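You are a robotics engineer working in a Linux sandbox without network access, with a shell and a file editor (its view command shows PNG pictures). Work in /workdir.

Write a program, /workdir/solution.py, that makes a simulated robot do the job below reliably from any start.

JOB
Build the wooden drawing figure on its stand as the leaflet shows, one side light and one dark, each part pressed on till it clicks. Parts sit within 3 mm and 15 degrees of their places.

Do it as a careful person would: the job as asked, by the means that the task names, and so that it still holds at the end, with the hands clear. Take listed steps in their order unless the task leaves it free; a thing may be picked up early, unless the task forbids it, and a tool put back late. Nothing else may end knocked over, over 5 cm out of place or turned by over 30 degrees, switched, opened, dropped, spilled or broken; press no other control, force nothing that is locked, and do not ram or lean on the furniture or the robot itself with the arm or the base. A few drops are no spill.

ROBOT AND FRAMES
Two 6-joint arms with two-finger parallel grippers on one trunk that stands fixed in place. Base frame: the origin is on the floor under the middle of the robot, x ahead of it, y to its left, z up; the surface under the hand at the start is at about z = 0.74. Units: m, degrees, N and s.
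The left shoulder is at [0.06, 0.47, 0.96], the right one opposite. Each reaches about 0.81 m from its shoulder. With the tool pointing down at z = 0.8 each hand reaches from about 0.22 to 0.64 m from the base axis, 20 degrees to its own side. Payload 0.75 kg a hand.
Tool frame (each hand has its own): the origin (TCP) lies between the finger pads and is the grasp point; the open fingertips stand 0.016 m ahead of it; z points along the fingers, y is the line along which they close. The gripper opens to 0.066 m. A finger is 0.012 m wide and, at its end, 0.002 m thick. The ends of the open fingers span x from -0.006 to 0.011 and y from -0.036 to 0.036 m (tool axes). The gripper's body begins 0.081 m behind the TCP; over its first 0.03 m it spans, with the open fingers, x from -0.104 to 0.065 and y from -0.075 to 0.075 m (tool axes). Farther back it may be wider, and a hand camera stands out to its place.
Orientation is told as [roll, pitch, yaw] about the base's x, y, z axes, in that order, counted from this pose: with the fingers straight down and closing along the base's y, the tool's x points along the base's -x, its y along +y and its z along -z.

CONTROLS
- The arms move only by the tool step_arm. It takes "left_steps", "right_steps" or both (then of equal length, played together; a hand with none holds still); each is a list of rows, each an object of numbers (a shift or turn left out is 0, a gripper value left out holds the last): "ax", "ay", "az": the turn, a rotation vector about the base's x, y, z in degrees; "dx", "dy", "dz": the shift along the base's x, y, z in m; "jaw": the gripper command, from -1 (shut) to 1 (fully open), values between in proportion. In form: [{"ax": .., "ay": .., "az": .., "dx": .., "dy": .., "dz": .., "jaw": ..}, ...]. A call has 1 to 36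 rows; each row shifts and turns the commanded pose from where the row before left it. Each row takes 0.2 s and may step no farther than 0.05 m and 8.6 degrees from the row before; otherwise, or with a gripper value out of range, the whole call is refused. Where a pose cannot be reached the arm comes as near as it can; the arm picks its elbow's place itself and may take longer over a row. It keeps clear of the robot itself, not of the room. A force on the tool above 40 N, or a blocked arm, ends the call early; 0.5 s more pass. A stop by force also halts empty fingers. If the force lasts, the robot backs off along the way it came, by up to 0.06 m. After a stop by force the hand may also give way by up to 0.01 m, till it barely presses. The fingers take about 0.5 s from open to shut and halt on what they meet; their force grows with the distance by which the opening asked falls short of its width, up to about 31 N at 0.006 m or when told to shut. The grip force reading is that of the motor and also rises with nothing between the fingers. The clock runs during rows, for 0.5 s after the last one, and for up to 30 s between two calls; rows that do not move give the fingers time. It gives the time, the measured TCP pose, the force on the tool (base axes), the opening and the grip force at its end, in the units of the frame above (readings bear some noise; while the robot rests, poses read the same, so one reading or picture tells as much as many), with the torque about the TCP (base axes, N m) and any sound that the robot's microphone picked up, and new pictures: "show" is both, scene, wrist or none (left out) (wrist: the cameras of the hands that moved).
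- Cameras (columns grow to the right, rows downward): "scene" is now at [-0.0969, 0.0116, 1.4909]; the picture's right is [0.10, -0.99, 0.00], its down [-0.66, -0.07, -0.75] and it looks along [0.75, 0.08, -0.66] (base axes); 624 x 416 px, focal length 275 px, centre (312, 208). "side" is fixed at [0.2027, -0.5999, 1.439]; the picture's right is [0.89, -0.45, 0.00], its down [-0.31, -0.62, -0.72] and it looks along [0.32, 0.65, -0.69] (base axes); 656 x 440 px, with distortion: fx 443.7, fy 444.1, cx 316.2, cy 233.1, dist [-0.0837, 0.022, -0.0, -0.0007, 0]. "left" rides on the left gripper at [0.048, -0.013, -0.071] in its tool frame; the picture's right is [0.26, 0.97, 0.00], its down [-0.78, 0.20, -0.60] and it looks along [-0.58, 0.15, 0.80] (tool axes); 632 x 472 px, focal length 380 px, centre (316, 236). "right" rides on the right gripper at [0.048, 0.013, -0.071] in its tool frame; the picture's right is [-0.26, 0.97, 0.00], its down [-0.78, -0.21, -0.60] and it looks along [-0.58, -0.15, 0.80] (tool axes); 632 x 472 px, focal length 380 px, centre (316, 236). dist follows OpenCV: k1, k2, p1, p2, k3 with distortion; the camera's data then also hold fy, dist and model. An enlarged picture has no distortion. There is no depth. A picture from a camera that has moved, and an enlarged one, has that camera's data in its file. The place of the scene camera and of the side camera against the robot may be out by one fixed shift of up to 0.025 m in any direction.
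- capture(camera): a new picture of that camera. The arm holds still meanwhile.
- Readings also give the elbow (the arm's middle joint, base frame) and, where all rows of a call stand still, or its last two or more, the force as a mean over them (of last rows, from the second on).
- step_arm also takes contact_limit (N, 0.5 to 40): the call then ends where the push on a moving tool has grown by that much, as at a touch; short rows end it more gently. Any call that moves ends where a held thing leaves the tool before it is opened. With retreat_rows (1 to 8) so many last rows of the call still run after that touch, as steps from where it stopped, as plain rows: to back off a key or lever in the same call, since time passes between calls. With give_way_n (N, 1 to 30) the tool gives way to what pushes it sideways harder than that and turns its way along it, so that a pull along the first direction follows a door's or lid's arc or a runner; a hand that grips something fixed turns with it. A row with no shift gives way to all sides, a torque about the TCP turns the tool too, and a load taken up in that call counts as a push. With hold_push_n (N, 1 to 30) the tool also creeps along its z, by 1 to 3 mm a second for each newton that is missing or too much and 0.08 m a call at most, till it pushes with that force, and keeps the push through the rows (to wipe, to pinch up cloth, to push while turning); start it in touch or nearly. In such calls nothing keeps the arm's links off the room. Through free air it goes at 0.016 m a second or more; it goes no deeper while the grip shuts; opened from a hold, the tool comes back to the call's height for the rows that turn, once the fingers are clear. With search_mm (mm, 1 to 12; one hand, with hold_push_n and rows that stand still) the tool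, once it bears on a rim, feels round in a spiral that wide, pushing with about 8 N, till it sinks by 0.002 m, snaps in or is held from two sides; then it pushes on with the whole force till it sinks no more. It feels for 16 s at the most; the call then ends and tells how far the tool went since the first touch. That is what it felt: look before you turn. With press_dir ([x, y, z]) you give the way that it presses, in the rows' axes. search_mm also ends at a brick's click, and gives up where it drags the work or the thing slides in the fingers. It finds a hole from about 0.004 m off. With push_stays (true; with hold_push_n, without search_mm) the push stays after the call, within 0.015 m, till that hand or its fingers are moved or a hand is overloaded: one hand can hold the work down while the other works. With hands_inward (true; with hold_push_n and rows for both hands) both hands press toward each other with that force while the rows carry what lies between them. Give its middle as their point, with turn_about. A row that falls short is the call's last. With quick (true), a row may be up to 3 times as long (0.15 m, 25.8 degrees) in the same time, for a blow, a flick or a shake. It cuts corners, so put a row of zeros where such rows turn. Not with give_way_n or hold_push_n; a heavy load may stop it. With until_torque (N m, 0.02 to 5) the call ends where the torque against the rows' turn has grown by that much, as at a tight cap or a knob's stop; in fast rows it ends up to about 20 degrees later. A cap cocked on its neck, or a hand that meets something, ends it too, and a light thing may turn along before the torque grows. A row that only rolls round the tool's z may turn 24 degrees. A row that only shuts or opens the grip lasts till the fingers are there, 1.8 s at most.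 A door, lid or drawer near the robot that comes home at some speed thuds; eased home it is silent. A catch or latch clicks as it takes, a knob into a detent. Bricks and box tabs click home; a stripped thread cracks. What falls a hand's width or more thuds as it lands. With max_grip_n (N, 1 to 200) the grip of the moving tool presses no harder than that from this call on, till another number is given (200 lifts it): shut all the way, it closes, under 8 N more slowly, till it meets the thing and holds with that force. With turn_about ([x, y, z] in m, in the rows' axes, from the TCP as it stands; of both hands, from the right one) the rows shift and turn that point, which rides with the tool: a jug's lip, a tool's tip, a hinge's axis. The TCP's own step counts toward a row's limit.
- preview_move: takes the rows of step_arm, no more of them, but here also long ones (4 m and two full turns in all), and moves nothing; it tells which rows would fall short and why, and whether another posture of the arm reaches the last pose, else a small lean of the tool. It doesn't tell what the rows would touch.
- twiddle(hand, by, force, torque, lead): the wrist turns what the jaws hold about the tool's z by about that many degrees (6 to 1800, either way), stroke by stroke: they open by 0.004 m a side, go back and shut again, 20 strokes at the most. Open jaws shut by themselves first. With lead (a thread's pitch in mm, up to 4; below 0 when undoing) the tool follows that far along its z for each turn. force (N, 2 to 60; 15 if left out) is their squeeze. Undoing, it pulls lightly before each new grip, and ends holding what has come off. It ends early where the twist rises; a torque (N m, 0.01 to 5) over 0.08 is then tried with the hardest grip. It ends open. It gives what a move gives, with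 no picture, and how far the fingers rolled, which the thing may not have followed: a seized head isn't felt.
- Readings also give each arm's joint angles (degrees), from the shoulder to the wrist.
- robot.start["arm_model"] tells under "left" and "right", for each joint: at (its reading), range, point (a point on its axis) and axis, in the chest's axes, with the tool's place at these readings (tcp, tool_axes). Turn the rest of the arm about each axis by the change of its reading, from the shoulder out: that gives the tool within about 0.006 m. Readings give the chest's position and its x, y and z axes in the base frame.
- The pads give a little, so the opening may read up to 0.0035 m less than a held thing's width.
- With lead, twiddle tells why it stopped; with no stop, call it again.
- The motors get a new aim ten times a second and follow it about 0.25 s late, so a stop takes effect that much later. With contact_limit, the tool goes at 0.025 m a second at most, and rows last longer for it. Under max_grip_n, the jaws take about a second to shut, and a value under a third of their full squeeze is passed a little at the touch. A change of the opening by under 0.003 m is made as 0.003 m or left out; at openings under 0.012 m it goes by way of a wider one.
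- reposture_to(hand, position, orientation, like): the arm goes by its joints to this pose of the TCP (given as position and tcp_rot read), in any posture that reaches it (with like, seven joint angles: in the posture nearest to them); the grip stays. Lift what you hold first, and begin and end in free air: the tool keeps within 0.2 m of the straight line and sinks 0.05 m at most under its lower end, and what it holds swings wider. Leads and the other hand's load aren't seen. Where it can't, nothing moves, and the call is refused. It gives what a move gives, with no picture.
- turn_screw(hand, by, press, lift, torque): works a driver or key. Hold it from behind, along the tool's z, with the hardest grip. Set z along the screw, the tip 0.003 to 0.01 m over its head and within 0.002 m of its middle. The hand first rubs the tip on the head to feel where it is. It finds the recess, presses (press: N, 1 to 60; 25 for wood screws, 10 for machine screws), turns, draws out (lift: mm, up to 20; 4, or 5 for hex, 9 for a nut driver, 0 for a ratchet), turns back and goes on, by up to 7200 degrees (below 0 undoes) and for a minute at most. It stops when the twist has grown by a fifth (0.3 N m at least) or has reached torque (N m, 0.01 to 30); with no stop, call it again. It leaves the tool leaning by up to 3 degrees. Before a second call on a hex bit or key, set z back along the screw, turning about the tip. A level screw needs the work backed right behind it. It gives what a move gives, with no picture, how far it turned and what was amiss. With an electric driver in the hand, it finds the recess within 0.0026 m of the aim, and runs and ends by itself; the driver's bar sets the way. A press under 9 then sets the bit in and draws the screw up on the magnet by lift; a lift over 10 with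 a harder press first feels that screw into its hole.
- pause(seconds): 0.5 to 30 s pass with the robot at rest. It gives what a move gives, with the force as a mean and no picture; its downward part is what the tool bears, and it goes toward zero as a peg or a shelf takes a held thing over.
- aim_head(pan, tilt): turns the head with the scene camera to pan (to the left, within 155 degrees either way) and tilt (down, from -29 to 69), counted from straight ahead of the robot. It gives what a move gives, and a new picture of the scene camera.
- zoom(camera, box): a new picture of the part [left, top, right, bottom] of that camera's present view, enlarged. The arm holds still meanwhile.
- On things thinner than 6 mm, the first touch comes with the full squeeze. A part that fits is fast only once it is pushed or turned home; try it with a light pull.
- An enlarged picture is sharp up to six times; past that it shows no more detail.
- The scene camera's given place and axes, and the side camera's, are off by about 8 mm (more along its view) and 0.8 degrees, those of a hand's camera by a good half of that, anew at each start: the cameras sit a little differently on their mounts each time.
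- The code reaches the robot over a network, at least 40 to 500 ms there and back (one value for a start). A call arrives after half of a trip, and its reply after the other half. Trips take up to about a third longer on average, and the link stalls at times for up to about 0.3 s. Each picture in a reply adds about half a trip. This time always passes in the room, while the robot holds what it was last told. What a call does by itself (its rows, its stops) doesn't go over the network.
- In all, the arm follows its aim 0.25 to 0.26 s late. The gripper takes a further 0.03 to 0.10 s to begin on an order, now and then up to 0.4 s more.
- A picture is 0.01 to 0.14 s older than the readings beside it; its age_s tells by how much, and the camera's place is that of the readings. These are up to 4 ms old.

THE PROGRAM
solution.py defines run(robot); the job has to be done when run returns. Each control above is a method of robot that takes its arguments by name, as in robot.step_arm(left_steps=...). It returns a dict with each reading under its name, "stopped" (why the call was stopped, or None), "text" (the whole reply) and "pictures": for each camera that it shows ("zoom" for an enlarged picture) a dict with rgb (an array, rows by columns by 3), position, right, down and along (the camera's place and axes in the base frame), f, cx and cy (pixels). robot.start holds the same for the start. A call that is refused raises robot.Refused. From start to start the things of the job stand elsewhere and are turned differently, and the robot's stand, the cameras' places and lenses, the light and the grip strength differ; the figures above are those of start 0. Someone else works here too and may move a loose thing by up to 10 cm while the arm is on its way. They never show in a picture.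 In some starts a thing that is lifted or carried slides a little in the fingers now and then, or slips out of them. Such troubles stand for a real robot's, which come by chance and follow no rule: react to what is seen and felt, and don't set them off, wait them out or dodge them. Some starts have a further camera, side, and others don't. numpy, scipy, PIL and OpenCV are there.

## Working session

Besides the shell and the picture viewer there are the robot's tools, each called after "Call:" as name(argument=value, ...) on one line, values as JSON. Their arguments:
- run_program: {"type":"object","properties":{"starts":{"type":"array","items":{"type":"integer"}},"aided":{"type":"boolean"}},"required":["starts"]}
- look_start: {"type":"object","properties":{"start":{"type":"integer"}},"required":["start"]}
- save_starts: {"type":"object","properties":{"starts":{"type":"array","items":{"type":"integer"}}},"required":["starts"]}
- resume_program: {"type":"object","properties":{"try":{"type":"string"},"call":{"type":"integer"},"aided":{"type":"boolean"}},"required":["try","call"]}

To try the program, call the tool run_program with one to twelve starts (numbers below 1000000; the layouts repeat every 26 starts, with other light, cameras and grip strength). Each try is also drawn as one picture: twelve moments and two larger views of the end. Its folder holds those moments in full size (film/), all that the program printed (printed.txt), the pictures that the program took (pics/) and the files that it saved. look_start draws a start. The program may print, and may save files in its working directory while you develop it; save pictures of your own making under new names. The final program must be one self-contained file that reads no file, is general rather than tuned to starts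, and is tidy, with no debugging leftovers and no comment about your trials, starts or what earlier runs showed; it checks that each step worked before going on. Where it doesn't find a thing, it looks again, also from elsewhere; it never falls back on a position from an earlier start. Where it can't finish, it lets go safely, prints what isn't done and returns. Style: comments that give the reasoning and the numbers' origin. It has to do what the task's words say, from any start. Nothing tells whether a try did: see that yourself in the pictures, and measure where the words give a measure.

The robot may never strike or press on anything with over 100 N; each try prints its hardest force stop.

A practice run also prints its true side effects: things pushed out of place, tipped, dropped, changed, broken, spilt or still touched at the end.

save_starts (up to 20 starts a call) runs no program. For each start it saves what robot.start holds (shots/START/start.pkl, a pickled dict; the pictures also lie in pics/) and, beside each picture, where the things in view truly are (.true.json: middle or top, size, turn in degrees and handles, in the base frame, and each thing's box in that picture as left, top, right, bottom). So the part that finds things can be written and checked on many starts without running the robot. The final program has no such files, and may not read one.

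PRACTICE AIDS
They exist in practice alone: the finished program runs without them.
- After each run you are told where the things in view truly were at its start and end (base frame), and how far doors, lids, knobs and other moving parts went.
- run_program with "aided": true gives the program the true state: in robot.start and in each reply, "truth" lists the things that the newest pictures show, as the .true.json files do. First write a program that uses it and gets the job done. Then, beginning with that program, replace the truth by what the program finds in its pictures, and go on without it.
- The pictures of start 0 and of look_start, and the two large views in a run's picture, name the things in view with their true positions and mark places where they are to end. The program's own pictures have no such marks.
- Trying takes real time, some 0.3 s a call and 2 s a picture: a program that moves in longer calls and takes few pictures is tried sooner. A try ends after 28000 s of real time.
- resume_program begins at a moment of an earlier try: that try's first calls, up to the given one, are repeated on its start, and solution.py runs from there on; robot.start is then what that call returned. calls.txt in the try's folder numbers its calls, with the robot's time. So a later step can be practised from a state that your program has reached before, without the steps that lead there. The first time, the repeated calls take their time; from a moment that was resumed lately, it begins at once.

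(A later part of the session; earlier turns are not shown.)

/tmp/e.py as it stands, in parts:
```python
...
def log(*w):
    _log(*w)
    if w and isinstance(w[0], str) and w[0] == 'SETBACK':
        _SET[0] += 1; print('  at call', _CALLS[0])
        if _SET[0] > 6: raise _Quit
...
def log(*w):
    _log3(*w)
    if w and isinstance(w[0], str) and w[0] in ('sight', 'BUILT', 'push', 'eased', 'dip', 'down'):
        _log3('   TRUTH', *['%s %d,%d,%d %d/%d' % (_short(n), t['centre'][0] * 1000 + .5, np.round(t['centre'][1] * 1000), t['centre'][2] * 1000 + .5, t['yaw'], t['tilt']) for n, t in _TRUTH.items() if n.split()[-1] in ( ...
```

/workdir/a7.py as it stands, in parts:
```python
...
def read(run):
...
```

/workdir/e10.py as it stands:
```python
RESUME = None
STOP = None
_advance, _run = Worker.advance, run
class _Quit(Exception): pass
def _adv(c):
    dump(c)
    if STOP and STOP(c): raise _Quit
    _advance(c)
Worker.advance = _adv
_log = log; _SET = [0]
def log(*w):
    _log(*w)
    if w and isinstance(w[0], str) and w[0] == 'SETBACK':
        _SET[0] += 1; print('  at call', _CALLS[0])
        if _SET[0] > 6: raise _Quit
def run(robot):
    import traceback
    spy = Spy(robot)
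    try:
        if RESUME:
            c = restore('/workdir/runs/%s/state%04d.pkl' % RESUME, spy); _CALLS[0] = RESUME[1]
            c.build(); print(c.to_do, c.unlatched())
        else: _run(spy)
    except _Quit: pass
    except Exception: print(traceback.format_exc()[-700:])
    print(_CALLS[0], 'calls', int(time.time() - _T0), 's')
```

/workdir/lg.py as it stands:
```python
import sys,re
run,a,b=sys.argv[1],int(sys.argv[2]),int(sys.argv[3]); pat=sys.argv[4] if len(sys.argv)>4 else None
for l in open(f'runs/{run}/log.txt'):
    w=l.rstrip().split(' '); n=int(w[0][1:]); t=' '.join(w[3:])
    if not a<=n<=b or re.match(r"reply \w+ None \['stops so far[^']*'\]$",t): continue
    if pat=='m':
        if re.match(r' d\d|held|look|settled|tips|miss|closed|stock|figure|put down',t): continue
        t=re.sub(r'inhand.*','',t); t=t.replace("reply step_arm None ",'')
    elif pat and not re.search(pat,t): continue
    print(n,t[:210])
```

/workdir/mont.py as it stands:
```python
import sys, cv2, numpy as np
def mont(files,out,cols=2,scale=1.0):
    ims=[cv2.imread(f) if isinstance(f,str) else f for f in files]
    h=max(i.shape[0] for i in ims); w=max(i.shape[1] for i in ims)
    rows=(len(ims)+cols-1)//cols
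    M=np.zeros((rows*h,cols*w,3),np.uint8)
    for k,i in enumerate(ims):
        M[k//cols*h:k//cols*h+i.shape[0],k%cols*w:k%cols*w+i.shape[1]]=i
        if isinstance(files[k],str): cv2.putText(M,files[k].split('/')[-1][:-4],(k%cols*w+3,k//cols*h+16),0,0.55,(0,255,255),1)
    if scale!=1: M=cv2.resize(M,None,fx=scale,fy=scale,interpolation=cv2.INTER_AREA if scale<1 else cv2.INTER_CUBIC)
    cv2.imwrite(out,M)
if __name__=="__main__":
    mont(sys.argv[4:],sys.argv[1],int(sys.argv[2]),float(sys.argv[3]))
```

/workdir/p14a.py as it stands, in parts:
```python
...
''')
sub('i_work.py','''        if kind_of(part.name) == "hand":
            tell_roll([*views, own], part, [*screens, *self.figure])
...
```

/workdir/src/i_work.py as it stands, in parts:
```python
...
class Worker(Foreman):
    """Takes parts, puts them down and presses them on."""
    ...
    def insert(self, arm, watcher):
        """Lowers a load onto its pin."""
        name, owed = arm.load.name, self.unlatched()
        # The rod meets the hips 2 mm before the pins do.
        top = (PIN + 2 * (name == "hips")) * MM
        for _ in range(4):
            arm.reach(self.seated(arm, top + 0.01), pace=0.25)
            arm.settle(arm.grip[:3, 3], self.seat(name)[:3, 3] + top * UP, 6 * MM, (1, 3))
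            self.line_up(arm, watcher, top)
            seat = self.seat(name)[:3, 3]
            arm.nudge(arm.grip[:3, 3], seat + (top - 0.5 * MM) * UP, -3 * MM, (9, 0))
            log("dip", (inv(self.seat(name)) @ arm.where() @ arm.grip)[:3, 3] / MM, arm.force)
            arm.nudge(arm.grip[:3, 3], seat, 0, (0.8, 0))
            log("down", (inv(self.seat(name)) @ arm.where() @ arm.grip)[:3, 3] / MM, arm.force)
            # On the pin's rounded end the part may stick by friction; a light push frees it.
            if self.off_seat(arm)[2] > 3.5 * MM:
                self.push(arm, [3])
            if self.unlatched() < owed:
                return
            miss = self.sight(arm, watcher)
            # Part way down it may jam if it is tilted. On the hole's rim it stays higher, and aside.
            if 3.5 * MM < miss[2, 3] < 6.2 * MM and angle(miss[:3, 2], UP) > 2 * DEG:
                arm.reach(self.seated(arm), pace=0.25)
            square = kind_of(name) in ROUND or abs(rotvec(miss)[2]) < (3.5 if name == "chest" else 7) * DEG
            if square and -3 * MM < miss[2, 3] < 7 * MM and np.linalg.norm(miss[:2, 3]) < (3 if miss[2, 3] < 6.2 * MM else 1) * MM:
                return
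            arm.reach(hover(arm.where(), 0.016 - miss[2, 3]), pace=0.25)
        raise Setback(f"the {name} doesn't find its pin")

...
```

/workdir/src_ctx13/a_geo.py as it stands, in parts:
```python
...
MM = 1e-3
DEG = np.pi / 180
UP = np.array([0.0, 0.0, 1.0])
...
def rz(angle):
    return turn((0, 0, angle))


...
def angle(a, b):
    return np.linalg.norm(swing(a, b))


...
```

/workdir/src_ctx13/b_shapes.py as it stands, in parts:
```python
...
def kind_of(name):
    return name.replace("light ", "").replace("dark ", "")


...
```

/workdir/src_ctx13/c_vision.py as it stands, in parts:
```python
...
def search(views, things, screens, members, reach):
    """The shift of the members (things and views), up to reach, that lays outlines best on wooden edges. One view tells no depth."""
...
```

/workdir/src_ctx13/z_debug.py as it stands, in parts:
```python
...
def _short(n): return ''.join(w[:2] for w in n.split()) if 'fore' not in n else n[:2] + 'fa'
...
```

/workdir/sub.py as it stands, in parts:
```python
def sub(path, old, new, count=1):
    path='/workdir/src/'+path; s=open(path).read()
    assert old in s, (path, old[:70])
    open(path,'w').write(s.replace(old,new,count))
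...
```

```bash
cd /workdir && python3 lg.py 043_start61 823 1100 'sight|roll|closed|push|STEP|BUILT|SETB|reply|dip|down|TRUTH|eased' | cut -c1-230
```

```text
823 STEP light hand left 7.99 True False [0.0 0.0] True [9.6 2.8 0.1] [0.1 0.1 -10.0]
832 closed 5 12.30 12.32
833 closed 200 11.80 12.32
836 SETBACK the light hand sits too far askew in the fingers
843 put down 1 [-0.0 0.2 -0.6] [-6.4 5.2 2.5]
856 STEP light hand left 4.14 True False [0.0 0.0] True [9.6 -2.3 -1.6] [-1.6 0.5 -9.9]
865 closed 5 13.10 12.25
866 closed 200 12.60 12.25
877 sight [-5.8 -42.4 31.6] [1.7 2.3 -10.4] off [4.2 5.3 -7.7] [1.1 0.7 4.0] site [467.4 -33.7 751.7] [0.8 -0.3 -86.7]
877    TRUTH wefist 465,-30,830 -89/0 ch 465,-30,972 -89/0 lifa 464,7,1066 75/0 liha 420,10,1130 79/1 dafa 465,-67,1066 -105/0 daha 302,-53,746 36/98
883 sight [-0.6 -2.5 14.3] [0.1 -0.5 -2.1] off [2.6 3.8 -7.0] [2.1 1.1 2.7] site [467.4 -33.9 751.7] [0.8 -0.3 -86.5]
883    TRUTH wefist 465,-30,830 -89/0 ch 465,-30,972 -89/0 lifa 464,7,1066 75/0 liha 462,8,1112 89/1 dafa 465,-67,1066 -105/0 daha 302,-53,746 36/98
888 sight [-1.7 0.2 13.7] [-0.2 -1.0 -2.0] off [2.6 3.5 -7.0] [2.0 1.5 2.3] site [467.4 -34.1 751.7] [0.9 -0.3 -86.5]
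888    TRUTH wefist 465,-30,830 -89/0 ch 465,-30,972 -89/0 lifa 464,7,1066 75/0 liha 464,10,1111 89/2 dafa 465,-67,1066 -105/0 daha 302,-53,746 36/98
889 dip [-0.0 0.6 6.3] [-1.5 5.1 1.8]
889    TRUTH wefist 465,-30,830 -89/0 ch 465,-30,972 -89/0 lifa 464,7,1066 75/0 liha 465,8,1104 89/1 dafa 465,-67,1066 -105/0 daha 302,-53,746 36/98
890 down [-0.5 0.4 1.0] [1.2 -1.2 4.2]
890    TRUTH wefist 465,-30,830 -89/0 ch 465,-29,972 -89/0 lifa 464,8,1066 75/0 liha 465,8,1099 89/1 dafa 465,-66,1066 -105/0 daha 302,-53,746 36/98
893 sight [-0.1 -0.1 1.0] [-0.7 0.8 -1.7] off [2.2 3.2 -6.7] [1.9 2.1 2.7] site [467.4 -33.9 751.7] [0.9 -0.3 -86.5]
893    TRUTH wefist 465,-30,830 -89/0 ch 465,-29,972 -89/0 lifa 464,8,1066 75/0 liha 464,8,1099 89/1 dafa 465,-66,1066 -105/0 daha 302,-53,746 36/98
895 push 3 [0.4 0.1 0.6] [-4.1 10.5 3.6] 12.50
895    TRUTH wefist 465,-30,830 -89/0 ch 465,-29,972 -89/0 lifa 464,8,1066 75/0 liha 465,8,1099 89/2 dafa 465,-66,1066 -105/0 daha 302,-53,746 36/98
896 reply step_arm None ['heard: snap']
896 push 6 [0.5 0.1 -0.8] [-2.7 7.9 6.9] 12.50
896    TRUTH wefist 465,-30,830 -89/0 ch 465,-29,972 -89/0 lifa 465,8,1066 75/0 liha 465,8,1098 89/2 dafa 465,-66,1066 -105/0 daha 302,-53,746 36/98
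897 eased [0.6 0.1 -0.7] [-2.2 5.6 1.8]
897    TRUTH wefist 465,-30,830 -89/0 ch 465,-30,972 -89/0 lifa 465,8,1066 75/1 liha 465,8,1098 89/2 dafa 465,-66,1066 -105/0 daha 302,-53,746 36/98
900 roll 0.83 0.81 0.82 0.48 0.48 -0.07
900 sight [0.0 0.2 -0.2] [-0.3 -0.4 -2.5] off [2.3 3.7 -6.7] [2.4 2.1 2.6] site [467.7 -33.9 751.7] [0.9 -0.3 -86.4]
900    TRUTH wefist 465,-30,830 -89/0 ch 465,-30,972 -89/0 lifa 464,8,1066 75/1 liha 465,8,1098 89/2 dafa 465,-66,1066 -105/0 daha 302,-53,746 36/98
904 BUILT light hand 0 [0.0 -0.0 -2.5]
904    TRUTH wefist 465,-30,830 -89/0 ch 465,-30,972 -89/0 lifa 464,7,1066 75/0 liha 464,7,1098 89/0 dafa 465,-67,1066 -105/0 daha 302,-53,746 36/98
904 STEP dark hand right 3.62 True False [0.0 0.0] True [9.4 3.2 -1.6] [-1.5 -0.5 -9.9]
916 closed 5 18.10 12.25
917 closed 200 12.00 12.25
928 sight [14.1 -45.3 36.8] [-0.8 -0.4 1.5] off [-14.7 0.8 -4.0] [-1.9 -0.8 -0.7] site [467.7 -34.0 751.8] [0.9 -0.3 -88.4]
928    TRUTH wefist 465,-30,830 -89/0 ch 465,-30,972 -89/0 lifa 464,7,1066 75/0 liha 464,7,1098 89/0 dafa 465,-67,1066 -105/0 daha 422,-82,1134 90/1
933 sight [0.3 1.2 15.5] [-1.0 -0.5 -1.4] off [-14.5 1.2 -3.4] [-2.1 -0.1 -0.4] site [467.1 -34.0 751.8] [0.9 -0.3 -88.4]
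933    TRUTH wefist 465,-30,830 -89/0 ch 465,-30,972 -89/0 lifa 464,7,1066 75/0 liha 464,7,1098 89/0 dafa 465,-67,1066 -105/0 daha 467,-67,1113 89/1
941 sight [-0.0 0.3 10.9] [-1.4 -0.8 -1.5] off [-15.0 1.2 -3.3] [-2.0 -0.1 -0.4] site [466.6 -34.2 751.8] [0.9 -0.4 -88.5]
941    TRUTH wefist 465,-30,830 -89/0 ch 465,-30,972 -89/0 lifa 464,7,1066 75/0 liha 464,7,1098 89/0 dafa 465,-67,1066 -105/0 daha 466,-66,1108 89/1
943 dip [-0.7 -0.1 5.7] [-5.2 -7.4 2.4]
943    TRUTH wefist 465,-30,830 -89/0 ch 465,-30,972 -89/0 lifa 464,8,1066 75/0 liha 464,8,1098 89/0 dafa 466,-66,1066 -104/0 daha 466,-65,1103 89/2
944 down [-0.3 0.1 4.4] [1.6 3.6 5.4]
944    TRUTH wefist 465,-30,830 -89/0 ch 465,-30,972 -89/0 lifa 464,7,1066 75/0 liha 464,7,1098 89/0 dafa 466,-67,1066 -104/0 daha 466,-65,1102 88/4
945 push 3 [-0.9 0.5 1.5] [-2.9 -3.3 6.3] 11.80
945    TRUTH wefist 465,-30,830 -89/0 ch 465,-30,972 -89/0 lifa 464,7,1066 75/0 liha 464,7,1098 89/0 dafa 466,-66,1066 -104/1 daha 466,-64,1099 88/5
948 sight [-0.6 0.0 1.5] [-0.2 -4.9 -2.2] off [-15.4 1.2 -3.2] [-2.1 0.1 -0.7] site [466.8 -34.2 751.9] [0.9 -0.4 -88.5]
948    TRUTH wefist 465,-30,830 -89/0 ch 465,-30,972 -89/0 lifa 464,7,1066 75/0 liha 465,7,1098 89/0 dafa 466,-66,1066 -104/1 daha 466,-64,1099 88/5
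950 push 3 [-0.9 -0.2 1.6] [-2.4 -2.4 6.9] 11.80
950    TRUTH wefist 465,-30,830 -89/0 ch 465,-29,973 -89/0 lifa 465,8,1066 75/0 liha 465,8,1098 89/0 dafa 466,-66,1066 -104/1 daha 466,-64,1099 88/5
951 push 6 [-0.7 0.7 1.0] [-4.3 -3.9 9.8] 11.80
951    TRUTH wefist 465,-30,830 -89/0 ch 465,-30,973 -89/0 lifa 465,8,1066 75/0 liha 465,8,1098 89/0 dafa 467,-66,1066 -104/2 daha 467,-64,1099 88/5
952 reply step_arm None ['heard: snap']
952 push 9 [-1.2 1.1 -1.9] [-1.1 0.2 11.3] 12.20
952    TRUTH wefist 465,-30,830 -89/0 ch 465,-30,973 -89/0 lifa 465,8,1066 75/0 liha 465,8,1098 89/0 dafa 467,-65,1066 -104/2 daha 467,-64,1098 88/3
953 eased [-1.7 0.6 -5.3] [0.9 2.4 1.6]
953    TRUTH wefist 465,-30,830 -88/0 ch 465,-30,973 -89/0 lifa 464,8,1066 75/0 liha 464,8,1098 89/0 dafa 466,-65,1066 -105/2 daha 466,-64,1098 87/3
956 roll 0.91 0.91 0.91 0.43 0.46 0.11
956 sight [-1.3 -0.3 -0.0] [-0.2 -2.5 -3.6] off [-15.5 0.8 -2.9] [-2.0 0.4 -0.7] site [467.0 -34.1 751.9] [0.9 -0.4 -88.2]
956    TRUTH wefist 465,-30,830 -88/0 ch 465,-30,972 -89/0 lifa 464,8,1066 75/0 liha 464,8,1098 89/0 dafa 466,-65,1066 -105/2 daha 466,-64,1098 87/3
960 BUILT dark hand 0 [0.0 0.0 -3.6]
960    TRUTH wefist 465,-30,830 -88/0 ch 465,-30,972 -89/0 lifa 464,7,1066 75/0 liha 464,7,1098 90/0 dafa 466,-67,1066 -105/0 daha 466,-67,1098 87/0
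```

```bash
cd /workdir && python3 lg.py 042_start56 100 480 'sight|STEP|BUILT|SETB|reply|figure|hypo| d[0-9]+ st|held|check' | cut -c1-250
```

```text
105 STEP light upper arm right 18.75 False False [0.0 4.0] True [5.9 -3.4 -7.3] [-6.3 3.7 -6.8]
117 held d026 liupar:0.62 [-0.4 0.5 -0.1] [1.9 0.5 1.0] 14.20 1
126 STEP dark hand left 64.83 False True [0.0 0.0] True [-3.0 -3.6 -8.8] [-5.7 -6.8 4.7]
130 STEP dark hand left 43.75 False True [0.0 0.0] False [4.5 3.9 -8.0] [4.3 6.9 5.8]
144 held d034 daha:0.91 [-0.6 0.2 -0.3] [1.8 3.5 -0.1] 18.50 1
154 STEP light foot left 5.40 True False [0.0 0.0] True [7.7 -0.0 -6.4] [-6.4 0.0 -7.7]
168 held d041 lifo:0.83 [1.7 -0.1 -3.8] [-1.5 -0.6 1.1] 16.30 1
169 figure d042 st:0.79 None 0.79 [464.3 76.7 748.9] [-0.0 -0.0 -91.2]
175 held d045 lifo:0.68 [0.0 0.0 0.0] [0.1 0.0 -0.1] 16.30 1
177 hypotheses [0.0 2.0 -0.0] 95.50 95.34
177 hypotheses [-0.0 0.0 0.0] 218.51
177 hypotheses [-2.6 1.4 0.6] 564.75 565.46
177  d046 st:0.78 lifo:0.71
177  d047 st:0.78 lifo:0.71
177  d048 st:0.78 lifo:0.71
177 sight [-0.8 -37.8 50.2] [-3.0 -2.3 -1.6] off [-5.8 2.1 -3.4] [2.2 0.8 -0.9] site [465.3 78.3 749.2] [0.1 0.0 -90.4]
182 held d049 lifo:0.72 [-0.3 0.0 -0.0] [0.3 0.7 -0.0] 16.30 1
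184 hypotheses [0.0 0.0 0.0] 501.58
184  d050 st:0.84 lifo:0.72
184  d051 st:0.84 lifo:0.72
184  d052 st:0.84 lifo:0.72
184 sight [2.8 0.7 13.9] [-0.6 -1.2 -0.9] off [-6.1 1.5 -4.0] [2.2 0.8 -0.9] site [464.8 77.5 749.2] [0.1 -0.0 -90.5]
187 held d053 lifo:0.68 [0.0 0.0 0.1] [0.1 0.2 0.1] 16.30 1
189 hypotheses [0.0 0.0 0.0] 494.54
189  d054 st:0.83 lifo:0.67
189  d055 st:0.83 lifo:0.67
189  d056 st:0.83 lifo:0.67
189 sight [2.2 1.5 13.7] [-0.2 -3.1 -2.3] off [-6.3 0.9 -3.8] [2.3 0.8 -0.8] site [464.5 77.0 749.3] [0.1 -0.1 -90.6]
192 held d057 lifo:0.67 [0.0 0.0 0.1] [-0.1 0.1 0.0] 16.30 1
194 hypotheses [0.0 0.0 0.0] 440.71
194  d058 st:0.84 lifo:0.74
194  d059 st:0.84 lifo:0.74
194  d060 st:0.84 lifo:0.74
194 sight [0.3 1.2 10.6] [-0.4 1.9 1.5] off [-6.2 0.6 -4.1] [2.3 0.6 -0.9] site [464.4 76.8 749.3] [0.1 -0.1 -90.6]
198 held d061 lifo:0.46 [-0.2 0.0 0.1] [0.1 0.5 -0.1] 16.30 1
200 hypotheses [0.0 0.0 0.0] 317.17
200  d062 st:0.75 lifo:0.61
200  d063 st:0.75 lifo:0.61
200  d064 st:0.75 lifo:0.61
200 sight [0.9 -0.9 1.3] [-1.5 1.8 1.7] off [-6.4 0.3 -4.2] [2.2 0.5 -1.1] site [464.5 76.6 749.3] [0.1 -0.1 -90.6]
203 reply step_arm None ['heard: snap']
208 BUILT light foot 0 [-0.0 -0.0 2.0]
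208 STEP dark foot left 6.95 True False [0.0 0.0] True [7.7 -0.1 -6.4] [-6.4 0.1 -7.7]
221 held d068 dafo:0.75 [1.2 0.5 -1.4] [0.1 -0.6 -1.6] 16.30 1
222 figure d069 st:0.82 None 0.81 [464.3 76.4 749.3] [0.1 -0.1 -89.6]
227 held d072 dafo:0.68 [-0.1 -0.1 0.1] [0.0 -0.0 -0.1] 16.30 1
229 hypotheses [0.0 0.0 0.0] 271.77
229 hypotheses [0.0 0.0 0.0] 263.24
229 hypotheses [-3.9 -0.7 1.9] 518.08 518.02
229  d073 st:0.80 lifo:0.59 dafo:0.70
229  d074 st:0.80 lifo:0.59 dafo:0.70
229  d075 st:0.80 lifo:0.59 dafo:0.70
229 sight [1.4 -32.8 55.6] [-0.7 0.6 0.4] off [-7.2 1.2 -2.9] [2.7 0.4 -0.7] site [464.1 77.2 749.8] [0.1 -0.1 -90.6]
234 held d076 dafo:0.59 [-0.1 0.0 0.1] [0.2 0.1 -0.1] 16.20 1
236 hypotheses [0.0 0.0 0.0] 342.72
236  d077 st:0.81 lifo:0.59 dafo:0.65
236  d078 st:0.81 lifo:0.59 dafo:0.65
236  d079 st:0.81 lifo:0.59 dafo:0.65
236 sight [1.2 -0.2 14.1] [-0.1 0.8 0.4] off [-7.3 0.9 -3.0] [2.4 0.5 -0.8] site [464.1 77.1 749.8] [0.1 -0.1 -90.4]
241 held d080 dafo:0.57 [-0.0 -0.1 0.2] [0.0 -0.0 -0.2] 16.20 1
243 hypotheses [0.0 0.0 0.0] 252.95
243  d081 st:0.80 lifo:0.70 dafo:0.55
243  d082 st:0.80 lifo:0.70 dafo:0.55
243  d083 st:0.80 lifo:0.70 dafo:0.55
243 sight [0.0 0.3 0.5] [3.3 1.5 2.1] off [-7.1 0.6 -3.1] [2.5 0.5 -0.7] site [464.2 76.8 749.8] [0.1 -0.1 -90.4]
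246 reply step_arm None ['heard: snap']
251 BUILT dark foot 0 [-0.0 -0.0 2.5]
251 STEP light shin left 0.07 True False [0.0 0.0] True [-0.1 -8.8 -4.7] [0.1 4.7 -8.8]
264 held d087 lish:0.89 [0.7 -0.0 0.1] [0.2 -0.7 -0.5] 15.50 1
265 figure d088 st:0.72 lifo:0.34 dafo:0.53 None 0.62 [463.9 76.1 749.9] [0.1 -0.2 -90.4]
270 held d091 lish:0.75 [-0.0 -0.0 0.1] [-0.0 0.2 0.0] 15.50 1
272 hypotheses [-0.0 -0.0 -0.0] 94.41
272 hypotheses [-0.0 0.0 0.0] 213.81
272 hypotheses [1.3 1.0 -1.5] 531.34 531.23
272  d092 st:0.69 lifo:0.47 dafo:0.23 lish:0.84
272  d093 st:0.69 lifo:0.47 dafo:0.23 lish:0.84
272  d094 st:0.69 lifo:0.47 dafo:0.23 lish:0.84
272 sight [-37.7 0.2 46.8] [0.3 0.8 2.4] off [0.0 7.3 -4.5] [-1.3 0.9 -1.1] site [463.9 76.1 750.1] [0.2 -0.1 -89.8]
276 held d095 lish:0.74 [-0.0 -0.0 0.0] [-0.0 -0.2 0.0] 15.50 1
278 hypotheses [0.0 0.0 0.0] 473.24
278  d096 st:0.68 lifo:0.49 dafo:0.23 lish:0.73
278  d097 st:0.68 lifo:0.49 dafo:0.23 lish:0.73
278  d098 st:0.68 lifo:0.49 dafo:0.23 lish:0.73
278 sight [0.9 2.1 14.7] [0.1 -0.2 0.1] off [-0.0 7.0 -4.3] [-1.1 1.0 -0.8] site [463.8 76.1 750.1] [0.2 -0.1 -89.8]
281 held d099 lish:0.72 [0.1 -0.0 -0.1] [-0.1 -0.0 0.1] 15.50 1
283 hypotheses [0.6 -0.0 -0.8] 490.63
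283  d100 st:0.69 lifo:0.58 dafo:0.20 lish:0.72
283  d101 st:0.69 lifo:0.58 dafo:0.20 lish:0.72
283  d102 st:0.69 lifo:0.58 dafo:0.20 lish:0.72
283 sight [-0.3 0.2 2.4] [-0.7 0.5 -0.3] off [0.0 7.0 -4.8] [-0.9 0.9 -0.6] site [463.8 76.2 750.1] [0.2 -0.1 -89.9]
286 reply step_arm None ['heard: snap']
291 BUILT light shin 0 [-0.0 -0.0 -0.0]
291 STEP dark shin right 0.00 True False [0.0 0.0] True [-0.0 9.4 -3.4] [0.0 -3.4 -9.4]
304 held d106 dash:0.88 [-1.0 0.2 -0.6] [-0.8 -0.8 2.6] 15.30 1
305 figure d107 st:0.67 lifo:0.36 dafo:0.67 lish:0.51 None 0.60 [463.9 76.2 750.2] [0.2 -0.2 -91.2]
311 held d110 dash:0.69 [-0.0 -0.1 -0.0] [0.1 0.3 -0.2] 15.30 1
313 hypotheses [-0.8 -0.0 -0.6] 251.26
313 hypotheses [0.0 0.0 0.0] 215.36
313 hypotheses [-0.0 -2.0 0.0] 700.56 700.55
313  d111 st:0.80 lifo:0.47 dafo:0.43 lish:0.65 dash:0.78
313  d112 st:0.80 lifo:0.47 dafo:0.43 lish:0.65 dash:0.78
313  d113 st:0.80 lifo:0.47 dafo:0.43 lish:0.65 dash:0.78
313 sight [38.5 4.7 47.4] [1.2 -0.0 -1.2] off [10.6 2.7 7.1] [0.2 -2.0 0.1] site [463.2 76.6 750.6] [0.2 -0.2 -90.1]
318 held d114 dash:0.69 [-0.0 -0.0 0.0] [0.1 -0.3 -0.2] 15.30 1
320 hypotheses [-0.0 -1.0 0.0] 693.47
320  d115 st:0.80 lifo:0.54 dafo:0.45 lish:0.62 dash:0.76
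320  d116 st:0.80 lifo:0.54 dafo:0.45 lish:0.62 dash:0.76
320  d117 st:0.80 lifo:0.54 dafo:0.45 lish:0.62 dash:0.76
320 sight [-0.8 1.8 12.6] [0.1 -0.6 0.7] off [10.6 2.3 6.7] [-0.2 -2.2 0.0] site [463.0 76.3 750.6] [0.2 -0.2 -90.1]
324 held d118 dash:0.63 [-0.2 -0.2 0.1] [0.1 2.0 -0.1] 15.20 1
326 hypotheses [-0.6 0.0 0.8] 659.36
326  d119 st:0.80 lifo:0.53 dafo:0.39 lish:0.60 dash:0.70
326  d120 st:0.80 lifo:0.53 dafo:0.39 lish:0.60 dash:0.70
326  d121 st:0.80 lifo:0.53 dafo:0.39 lish:0.60 dash:0.70
326 sight [1.0 0.4 0.7] [-1.4 -5.8 0.4] off [10.8 2.3 7.1] [-0.4 -2.2 -0.1] site [462.8 76.2 750.6] [0.1 -0.1 -90.1]
334 held d122 dash:0.12 [-0.0 0.1 0.0] [-0.0 -0.1 0.1] 13.20 10
336 hypotheses [0.0 0.0 0.0] 544.79
336  d123 st:0.79 lifo:0.45 dafo:0.49 lish:0.60 dash:0.27
336  d124 st:0.79 lifo:0.45 dafo:0.49 lish:0.60 dash:0.27
336  d125 st:0.79 lifo:0.45 dafo:0.49 lish:0.60 dash:0.27
337 held d126 dash:0.27 [-6.6 -0.5 0.1] [2.0 -15.8 -2.1] 13.20 10
339 hypotheses [-0.8 -0.0 -0.6] 208.39
339 hypotheses [-0.6 -0.6 -0.5] 232.55
339 hypotheses [0.1 -1.0 1.4] 575.79 575.47
339  d127 st:0.79 lifo:0.49 dafo:0.51 lish:0.58 dash:0.29
339  d128 st:0.79 lifo:0.49 dafo:0.51 lish:0.58 dash:0.29
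339  d129 st:0.79 lifo:0.49 dafo:0.51 lish:0.58 dash:0.29
342 SETBACK the dark shin and its seat don't show where they should
364 figure d133 st:0.73 lifo:0.39 dafo:0.49 lish:0.53 None 0.63 [463.6 76.3 750.7] [0.2 -0.2 -90.3]
364 check d134 st:0.72 lifo:0.40 dafo:0.49 lish:0.53
364 STEP dark shin right 0.00 True False [0.0 0.0] True [0.0 9.4 -3.4] [0.0 -3.4 -9.4]
376 held d138 dash:0.91 [-0.4 -0.2 -0.5] [1.8 -0.3 -2.4] 15.50 1
377 figure d139 st:0.72 lifo:0.40 dafo:0.53 lish:0.55 None 0.63 [463.7 76.4 750.7] [0.2 -0.2 -89.9]
382 held d142 dash:0.70 [0.0 0.1 -0.0] [-0.2 -0.2 0.4] 15.50 1
384 hypotheses [-0.8 -0.0 -0.6] 261.25
384 hypotheses [0.0 0.0 0.0] 237.62
384 hypotheses [-0.6 0.0 0.8] 726.08
384  d143 st:0.79 lifo:0.50 dafo:0.45 lish:0.69 dash:0.79
384  d144 st:0.79 lifo:0.50 dafo:0.45 lish:0.69 dash:0.79
384  d145 st:0.79 lifo:0.50 dafo:0.45 lish:0.69 dash:0.79
384 sight [38.7 1.0 45.6] [-0.4 -0.6 -0.7] off [9.4 2.1 7.6] [-0.2 -2.1 0.1] site [463.2 76.3 751.0] [0.2 -0.2 -90.1]
388 held d146 dash:0.73 [-0.0 -0.0 0.1] [-0.0 -0.4 -0.0] 15.50 1
390 hypotheses [0.6 -0.0 -0.8] 689.35
390  d147 st:0.79 lifo:0.52 dafo:0.46 lish:0.65 dash:0.79
390  d148 st:0.79 lifo:0.52 dafo:0.46 lish:0.65 dash:0.79
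390  d149 st:0.79 lifo:0.52 dafo:0.46 lish:0.65 dash:0.79
390 sight [-1.0 2.6 13.2] [-0.3 -0.4 0.5] off [9.8 2.1 6.8] [-0.6 -2.2 -0.1] site [463.0 76.3 751.0] [0.1 -0.2 -90.1]
395 held d150 dash:0.72 [-0.0 0.0 0.1] [-0.0 -0.5 0.0] 15.50 1
397 hypotheses [0.0 0.0 0.0] 684.86
397  d151 st:0.80 lifo:0.52 dafo:0.45 lish:0.64 dash:0.77
397  d152 st:0.80 lifo:0.52 dafo:0.45 lish:0.64 dash:0.77
397  d153 st:0.80 lifo:0.52 dafo:0.45 lish:0.64 dash:0.77
397 sight [-0.8 1.5 12.0] [-0.5 -0.4 1.1] off [9.9 2.1 6.9] [-0.7 -2.2 -0.1] site [462.9 76.2 751.0] [0.1 -0.2 -90.0]
400 held d154 dash:0.71 [-0.3 0.1 0.2] [-0.4 0.2 0.8] 15.40 1
402 hypotheses [-0.0 -1.0 0.0] 658.59
402  d155 st:0.81 lifo:0.54 dafo:0.38 lish:0.64 dash:0.73
402  d156 st:0.81 lifo:0.54 dafo:0.38 lish:0.64 dash:0.73
402  d157 st:0.81 lifo:0.54 dafo:0.38 lish:0.64 dash:0.73
402 sight [0.7 0.3 1.7] [-3.0 -4.1 1.7] off [10.0 2.0 7.1] [-0.7 -2.1 -0.1] site [462.8 76.2 751.0] [0.1 -0.1 -90.1]
410 held d158 dash:0.19 [-0.0 -0.0 -0.0] [0.0 0.1 -0.1] 13.30 10
412 hypotheses [0.1 0.0 1.4] 539.21
412  d159 st:0.80 lifo:0.44 dafo:0.53 lish:0.61 dash:0.29
412  d160 st:0.80 lifo:0.44 dafo:0.53 lish:0.61 dash:0.29
412  d161 st:0.80 lifo:0.44 dafo:0.53 lish:0.61 dash:0.29
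413 held d162 dash:0.37 [-1.5 -0.3 -0.8] [-0.2 10.4 0.5] 13.30 10
415 hypotheses [-0.8 -0.0 -0.6] 217.85
415 hypotheses [0.0 0.0 0.0] 206.71
415 hypotheses [0.1 0.0 1.4] 578.37
415  d163 st:0.81 lifo:0.47 dafo:0.53 lish:0.60 dash:0.32
415  d164 st:0.81 lifo:0.47 dafo:0.53 lish:0.60 dash:0.32
415  d165 st:0.81 lifo:0.47 dafo:0.53 lish:0.60 dash:0.32
418 SETBACK the dark shin and its seat don't show where they should
440 figure d169 st:0.72 lifo:0.35 dafo:0.53 lish:0.52 None 0.62 [463.4 76.1 751.1] [0.1 -0.2 -90.6]
440 check d170 st:0.71 lifo:0.35 dafo:0.52 lish:0.52
440 STEP dark shin right 0.00 True False [0.0 0.0] True [0.0 9.4 -3.4] [0.0 -3.4 -9.4]
452 held d174 dash:0.89 [0.5 -0.1 -0.3] [2.2 -0.8 -2.0] 15.30 1
453 figure d175 st:0.72 lifo:0.37 dafo:0.54 lish:0.54 None 0.62 [463.4 76.2 751.1] [0.1 -0.2 -90.6]
458 held d178 dash:0.68 [0.1 0.0 0.1] [-0.1 0.1 0.2] 15.30 1
460 hypotheses [-0.8 -0.0 -0.6] 245.70
460 hypotheses [0.0 0.0 0.0] 236.90
460 hypotheses [0.0 1.0 -0.0] 740.62
460  d179 st:0.79 lifo:0.50 dafo:0.48 lish:0.65 dash:0.78
460  d180 st:0.79 lifo:0.50 dafo:0.48 lish:0.65 dash:0.78
460  d181 st:0.79 lifo:0.50 dafo:0.48 lish:0.65 dash:0.78
460 sight [39.1 0.8 40.5] [-0.8 -1.9 0.2] off [8.9 2.5 7.5] [-0.1 -2.3 0.0] site [462.7 76.1 751.3] [0.1 -0.2 -90.4]
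464 held d182 dash:0.66 [-0.0 0.0 0.1] [0.1 -0.4 -0.1] 15.30 1
466 hypotheses [0.0 0.0 0.0] 693.54
466  d183 st:0.79 lifo:0.50 dafo:0.52 lish:0.65 dash:0.76
466  d184 st:0.79 lifo:0.50 dafo:0.52 lish:0.65 dash:0.76
466  d185 st:0.79 lifo:0.50 dafo:0.52 lish:0.65 dash:0.76
466 sight [-2.1 1.9 14.1] [0.3 -0.3 0.5] off [10.0 1.9 7.2] [-0.6 -2.3 -0.1] site [462.5 76.1 751.3] [0.1 -0.2 -90.3]
473 held d186 dash:0.66 [0.1 0.0 0.1] [-0.1 -0.3 0.1] 15.30 1
475 hypotheses [-0.6 0.0 0.8] 677.29
475  d187 st:0.79 lifo:0.51 dafo:0.51 lish:0.63 dash:0.72
475  d188 st:0.79 lifo:0.51 dafo:0.51 lish:0.63 dash:0.72
475  d189 st:0.79 lifo:0.51 dafo:0.51 lish:0.63 dash:0.72
475 sight [-0.5 0.3 1.6] [-0.9 -1.5 0.8] off [9.9 2.3 7.7] [-0.5 -2.2 -0.0] site [462.6 76.0 751.3] [0.1 -0.1 -90.4]
477 reply step_arm None ['heard: snap']
```

```bash
cd /workdir && python3 lg.py 042_start56 320 334 'push|dip|down|eased|settled|sight' | cut -c1-200;  python3 lg.py 042_start56 397 410 'push|dip|down|eased|settled|sight' | cut -c1-200; python3 lg.py 042_start56 466 480 'push|dip|down|eased|settled|sight' | cut -c1-200; python3 mont.py v/a.png 3 0.7 runs/042_start56/d{119,120,121,123,124,125}.jpg
```

```text
320 sight [-0.8 1.8 12.6] [0.1 -0.6 0.7] off [10.6 2.3 6.7] [-0.2 -2.2 0.0] site [463.0 76.3 750.6] [0.2 -0.2 -90.1]
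321 dip [-1.1 0.5 6.8] [-10.8 -9.6 7.9]
322 down [-2.7 0.8 6.4] [-10.4 -9.7 8.5]
323 push 3 [-2.7 -0.4 0.1] [-6.0 -6.7 9.8] 15.20
326 sight [1.0 0.4 0.7] [-1.4 -5.8 0.4] off [10.8 2.3 7.1] [-0.4 -2.2 -0.1] site [462.8 76.2 750.6] [0.1 -0.1 -90.1]
328 push 3 [0.7 0.3 0.6] [-11.2 -10.2 10.0] 15.20
329 push 6 [0.4 0.3 0.7] [-3.4 -5.1 10.8] 15.20
330 push 9 [-0.2 0.0 0.4] [-8.5 -8.7 17.0] 15.20
331 push 12 [-0.2 -0.4 -1.5] [-5.1 -5.3 17.6] 15.20
332 push 15 [1.1 -1.9 -11.8] [3.8 3.9 12.9] 14.00
333 eased [1.8 -1.9 -12.4] [-7.6 -6.6 4.8]
397 sight [-0.8 1.5 12.0] [-0.5 -0.4 1.1] off [9.9 2.1 6.9] [-0.7 -2.2 -0.1] site [462.9 76.2 751.0] [0.1 -0.2 -90.0]
398 dip [-1.0 0.8 5.9] [-10.5 -9.2 6.7]
399 down [-1.6 0.8 1.3] [-3.5 -4.5 6.3]
402 sight [0.7 0.3 1.7] [-3.0 -4.1 1.7] off [10.0 2.0 7.1] [-0.7 -2.1 -0.1] site [462.8 76.2 751.0] [0.1 -0.1 -90.1]
404 push 3 [-0.1 0.6 0.6] [-10.8 -8.7 10.3] 15.40
405 push 6 [-0.5 0.6 0.4] [-7.9 -7.1 11.8] 15.40
406 push 9 [-0.8 0.4 0.1] [-1.0 -1.5 13.4] 15.40
407 push 12 [-1.0 0.1 -2.3] [-4.0 -4.0 17.6] 15.40
408 push 15 [1.1 -1.5 -12.7] [6.1 4.6 12.7] 14.20
409 eased [1.4 -1.6 -13.4] [-4.8 -3.6 2.7]
466 sight [-2.1 1.9 14.1] [0.3 -0.3 0.5] off [10.0 1.9 7.2] [-0.6 -2.3 -0.1] site [462.5 76.1 751.3] [0.1 -0.2 -90.3]
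470 settled True False 1.17
471 dip [-0.1 -0.1 5.4] [-10.3 -7.5 5.0]
472 down [-0.7 0.6 1.6] [-11.3 -9.6 6.4]
475 sight [-0.5 0.3 1.6] [-0.9 -1.5 0.8] off [9.9 2.3 7.7] [-0.5 -2.2 -0.0] site [462.6 76.0 751.3] [0.1 -0.1 -90.4]
477 push 3 [-1.0 0.6 0.7] [-6.1 -6.4 8.3] 15.30
478 eased [-1.1 0.6 0.4] [-4.9 -6.0 3.6]
```

View /workdir/v/a.png

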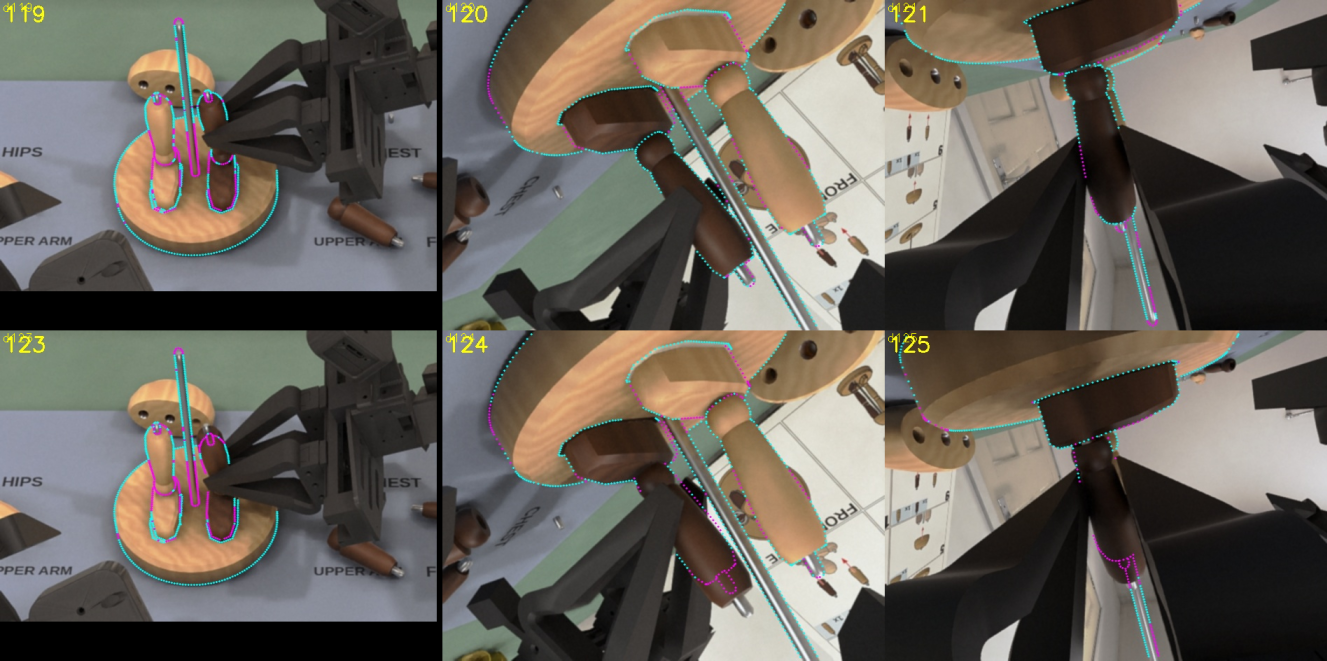

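```bash
cd /workdir && cat > t42.py <<'E'
import re,sys,glob,numpy as np
rows=[]
for run in sorted(glob.glob('runs/0[34]*')):
    try: L=open(run+'/log.txt').read().split('\n')
    except: continue
    if int(run[5:8])<33: continue
    name=None; last=None; pushes=[]; snap=False; down=False
    for l in L:
        if ' STEP ' in l: name=re.search(r'STEP (.*?) (left|right) ',l).group(1); last=None; pushes=[]; snap=False
        w=l.split()
        if len(w)<4: continue
        if w[3]=='sight':
            v=[float(x) for x in re.findall(r'-?\d+\.\d',l[l.index('sight'):])[:6]]; last=v; pushes=[]; snap=False
        if 'snap' in l and 'reply' in l: snap=True
        if w[3]=='push': pushes.append((int(w[4]),float(re.findall(r'-?\d+\.\d',l[l.index('['):])[2])))
        if w[3]=='eased' and last and pushes:
            rows.append((np.hypot(last[3],last[4]),run[5:],w[0],name,last[2],pushes[-1],snap)); pushes=[]
rows.sort()
for lo,hi in ((0,1),(1,2),(2,3),(3,4),(4,5),(5,7),(7,99)):
    r=[x for x in rows if lo<=x[0]<hi]
    print(lo,hi,len(r),'nosnap',sum(not x[6] for x in r),'forces',np.bincount([x[5][0]//3 for x in r if x[6]],minlength=6)[1:])
for x in rows:
    if not x[6] or x[5][1]<-5: print('%.1f'%x[0],*x[1:])
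E
python3 t42.py
```

```text
0 1 53 nosnap 8 forces [13 26  4  1  1]
1 2 127 nosnap 4 forces [37 81  2  1  2]
2 3 85 nosnap 7 forces [21 43  3  2  9]
3 4 22 nosnap 2 forces [ 2 13  3  0  2]
4 5 6 nosnap 1 forces [0 3 2 0 0]
5 7 11 nosnap 5 forces [0 1 1 2 2]
7 99 1 nosnap 1 forces [0 0 0 0 0]
0.3 034_start35 c631 dark upper arm 0.0 (15, -0.9) False
0.4 042_start53 c583 chest 0.5 (12, -13.6) False
0.4 039_start5 c708 dark upper arm -0.1 (15, -0.3) False
0.5 037_start8 c757 light upper arm -0.4 (15, -0.9) False
0.6 034_start35 c650 dark upper arm 0.1 (15, -1.0) False
0.6 042_start53 c601 chest 0.5 (12, -8.7) False
0.6 037_start18 c921 dark upper arm 0.0 (15, -0.9) False
0.9 042_start61 c185 light foot 2.5 (15, 2.2) False
1.1 037_start8 c335 dark foot 4.2 (15, -0.9) False
1.4 037_start18 c827 light upper arm 1.2 (15, -1.6) False
1.7 036_start3 c271 light foot 0.1 (15, -27.8) False
1.9 036_start13 c200 light foot 0.9 (15, -22.1) False
2.3 037_start8 c738 light upper arm -0.1 (15, -0.5) False
2.4 037_start18 c902 dark upper arm 0.2 (15, -0.7) False
2.5 037_start8 c812 dark upper arm 0.1 (15, -0.1) False
2.6 037_start18 c846 light upper arm -0.2 (15, -1.7) False
2.8 039_start5 c689 dark upper arm -0.2 (15, -0.7) False
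2.8 037_start17 c894 light hand 5.4 (15, -32.2) False
2.8 037_start8 c831 dark upper arm 0.3 (15, -0.0) False
3.7 034_start35 c612 dark upper arm 0.1 (15, -0.5) False
3.9 037_start8 c209 dark foot 6.9 (6, 6.5) False
4.8 036_start54 c1064 light hand 6.5 (15, -12.5) False
5.1 042_start56 c409 dark shin 1.7 (15, -12.7) False
5.4 042_start56 c1137 dark forearm 0.5 (15, -0.9) False
5.6 036_start54 c875 dark forearm 0.8 (15, -6.4) False
5.9 037_start8 c476 dark shin 0.8 (12, -7.0) True
6.0 042_start56 c333 dark shin 0.7 (15, -11.8) False
6.4 039_start12 c932 dark forearm 0.8 (15, -1.3) False
7.1 042_start53 c877 dark forearm 1.7 (15, -3.4) False
```

```bash
cd /workdir && cat > p14b.py <<'E'
from sub import *
sub('i_work.py','''            # Part way down it may jam if it is tilted. On the hole's rim it stays higher, and aside.
            if 3.5 * MM < miss[2, 3] < 6.2 * MM and angle(miss[:3, 2], UP) > 2 * DEG:
''','''            # Tilted, it may jam part way down, or not snap. On the hole's rim it stays higher, and aside.
            if -3 * MM < miss[2, 3] < 6.2 * MM and angle(miss[:3, 2], UP) > (2 if miss[2, 3] > 3.5 * MM else 4) * DEG:
''')
E
python3 p14b.py; cat > e15.py <<'E'
_press, _seat = Worker.press, Worker.seat
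_ON = [False]
def _st(c, name):
    return _seat(c, name) @ rz(0 if _ON[0] or kind_of(name) != 'hand' else (22 if 'light' in name else -18) * DEG)
def _pr(c, arm, watcher):
    _ON[0] = True
    try: return _press(c, arm, watcher)
    finally: pass
_rel = Worker.release
def _rl(c, arm):
    _rel(c, arm); _ON[0] = False
Worker.press, Worker.seat, Worker.release = _pr, _st, _rl
_log3 = log
def log(*w):
    _log3(*w)
    if w and isinstance(w[0], str) and w[0] in ('sight', 'BUILT', 'push', 'eased', 'dip', 'down'):
        _log3('   TRUTH', *['%s %d,%d,%d %d/%d' % (_short(n), t['centre'][0] * 1000 + .5, np.round(t['centre'][1] * 1000), t['centre'][2] * 1000 + .5, t['yaw'], t['tilt']) for n, t in _TRUTH.items() if n.split()[-1] in ('stand', 'hand', 'forearm', 'chest')])
E
sed -e "s/^RESUME = None/RESUME = ('042_start61', 823)/" e10.py > /tmp/e.py; cat e15.py >> /tmp/e.py; ./build.sh /tmp/e.py
```

```text
(no output)
```

Call:
resume_program(try="042_start61", call=823, aided=true)

```text
start 61: the program ran to its end; ended at 1493 s after 176 calls; force stops 0; side effects: none; picture: runs/044_start61/film.png
truly, at the start (base frame, m): weighted figure stand middle [0.462, -0.03, 0.83], turned -90.0 degrees; light foot middle [0.285, 0.026, 0.749], turned 89.0 degrees; light shin middle [0.41, 0.124, 0.757], turned 6.0 degrees; light thigh middle [0.275, 0.228, 0.75], turned -178.0 degrees; dark foot middle [0.358, -0.121, 0.758], turned -168.0 degrees; dark shin middle [0.417, -0.161, 0.757], turned -87.0 degrees; dark thigh middle [0.501, -0.19, 0.759], turned -164.0 degrees; hips middle [0.473, 0.3, 0.755], turned 169.0 degrees; chest middle [0.459, -0.365, 0.755], turned -32.0 degrees; head middle [0.527, 0.19, 0.772], turned -90.0 degrees; light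 upper arm middle [0.555, -0.025, 0.757], turned -25.0 degrees; light forearm middle [0.478, 0.175, 0.755], turned 28.0 degrees; light hand middle [0.559, 0.232, 0.755], turned 119.0 degrees; dark upper arm middle [0.366, -0.049, 0.757], turned 86.0 degrees; dark forearm middle [0.386, -0.232, 0.755], turned 3.0 degrees; dark hand middle [0.302, -0.053, 0.746], turned 36.0 degrees
truly, at the end (base frame, m): weighted figure stand middle [0.472, -0.028, 0.83], turned -91.0 degrees; light foot middle [0.462, -0.009, 0.781], turned -92.0 degrees; light shin middle [0.472, -0.009, 0.817], turned 75.0 degrees; light thigh middle [0.472, -0.009, 0.876], turned 72.0 degrees; dark foot middle [0.461, -0.047, 0.781], turned -92.0 degrees; dark shin middle [0.471, -0.047, 0.817], turned -114.0 degrees; dark thigh middle [0.471, -0.047, 0.876], turned -102.0 degrees; hips middle [0.472, -0.028, 0.924], turned 90.0 degrees; chest middle [0.472, -0.028, 0.972], turned -92.0 degrees; head middle [0.472, -0.028, 1.024], turned -84.0 degrees; light upper arm middle [0.473, 0.009, 1.024], turned 78.0 degrees; light forearm middle [0.473, 0.009, 1.066], turned 56.0 degrees; light hand middle [0.473, 0.009, 1.098], turned 97.0 degrees; dark upper arm middle [0.471, -0.065, 1.024], turned -77.0 degrees; dark forearm middle [0.471, -0.065, 1.066], turned -95.0 degrees; dark hand middle [0.471, -0.065, 1.098], turned 82.0 degrees
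Setback at the light hand: the light hand sits too far askew in the fingers.
  at call 836
[] 0
999 calls 503 s
```

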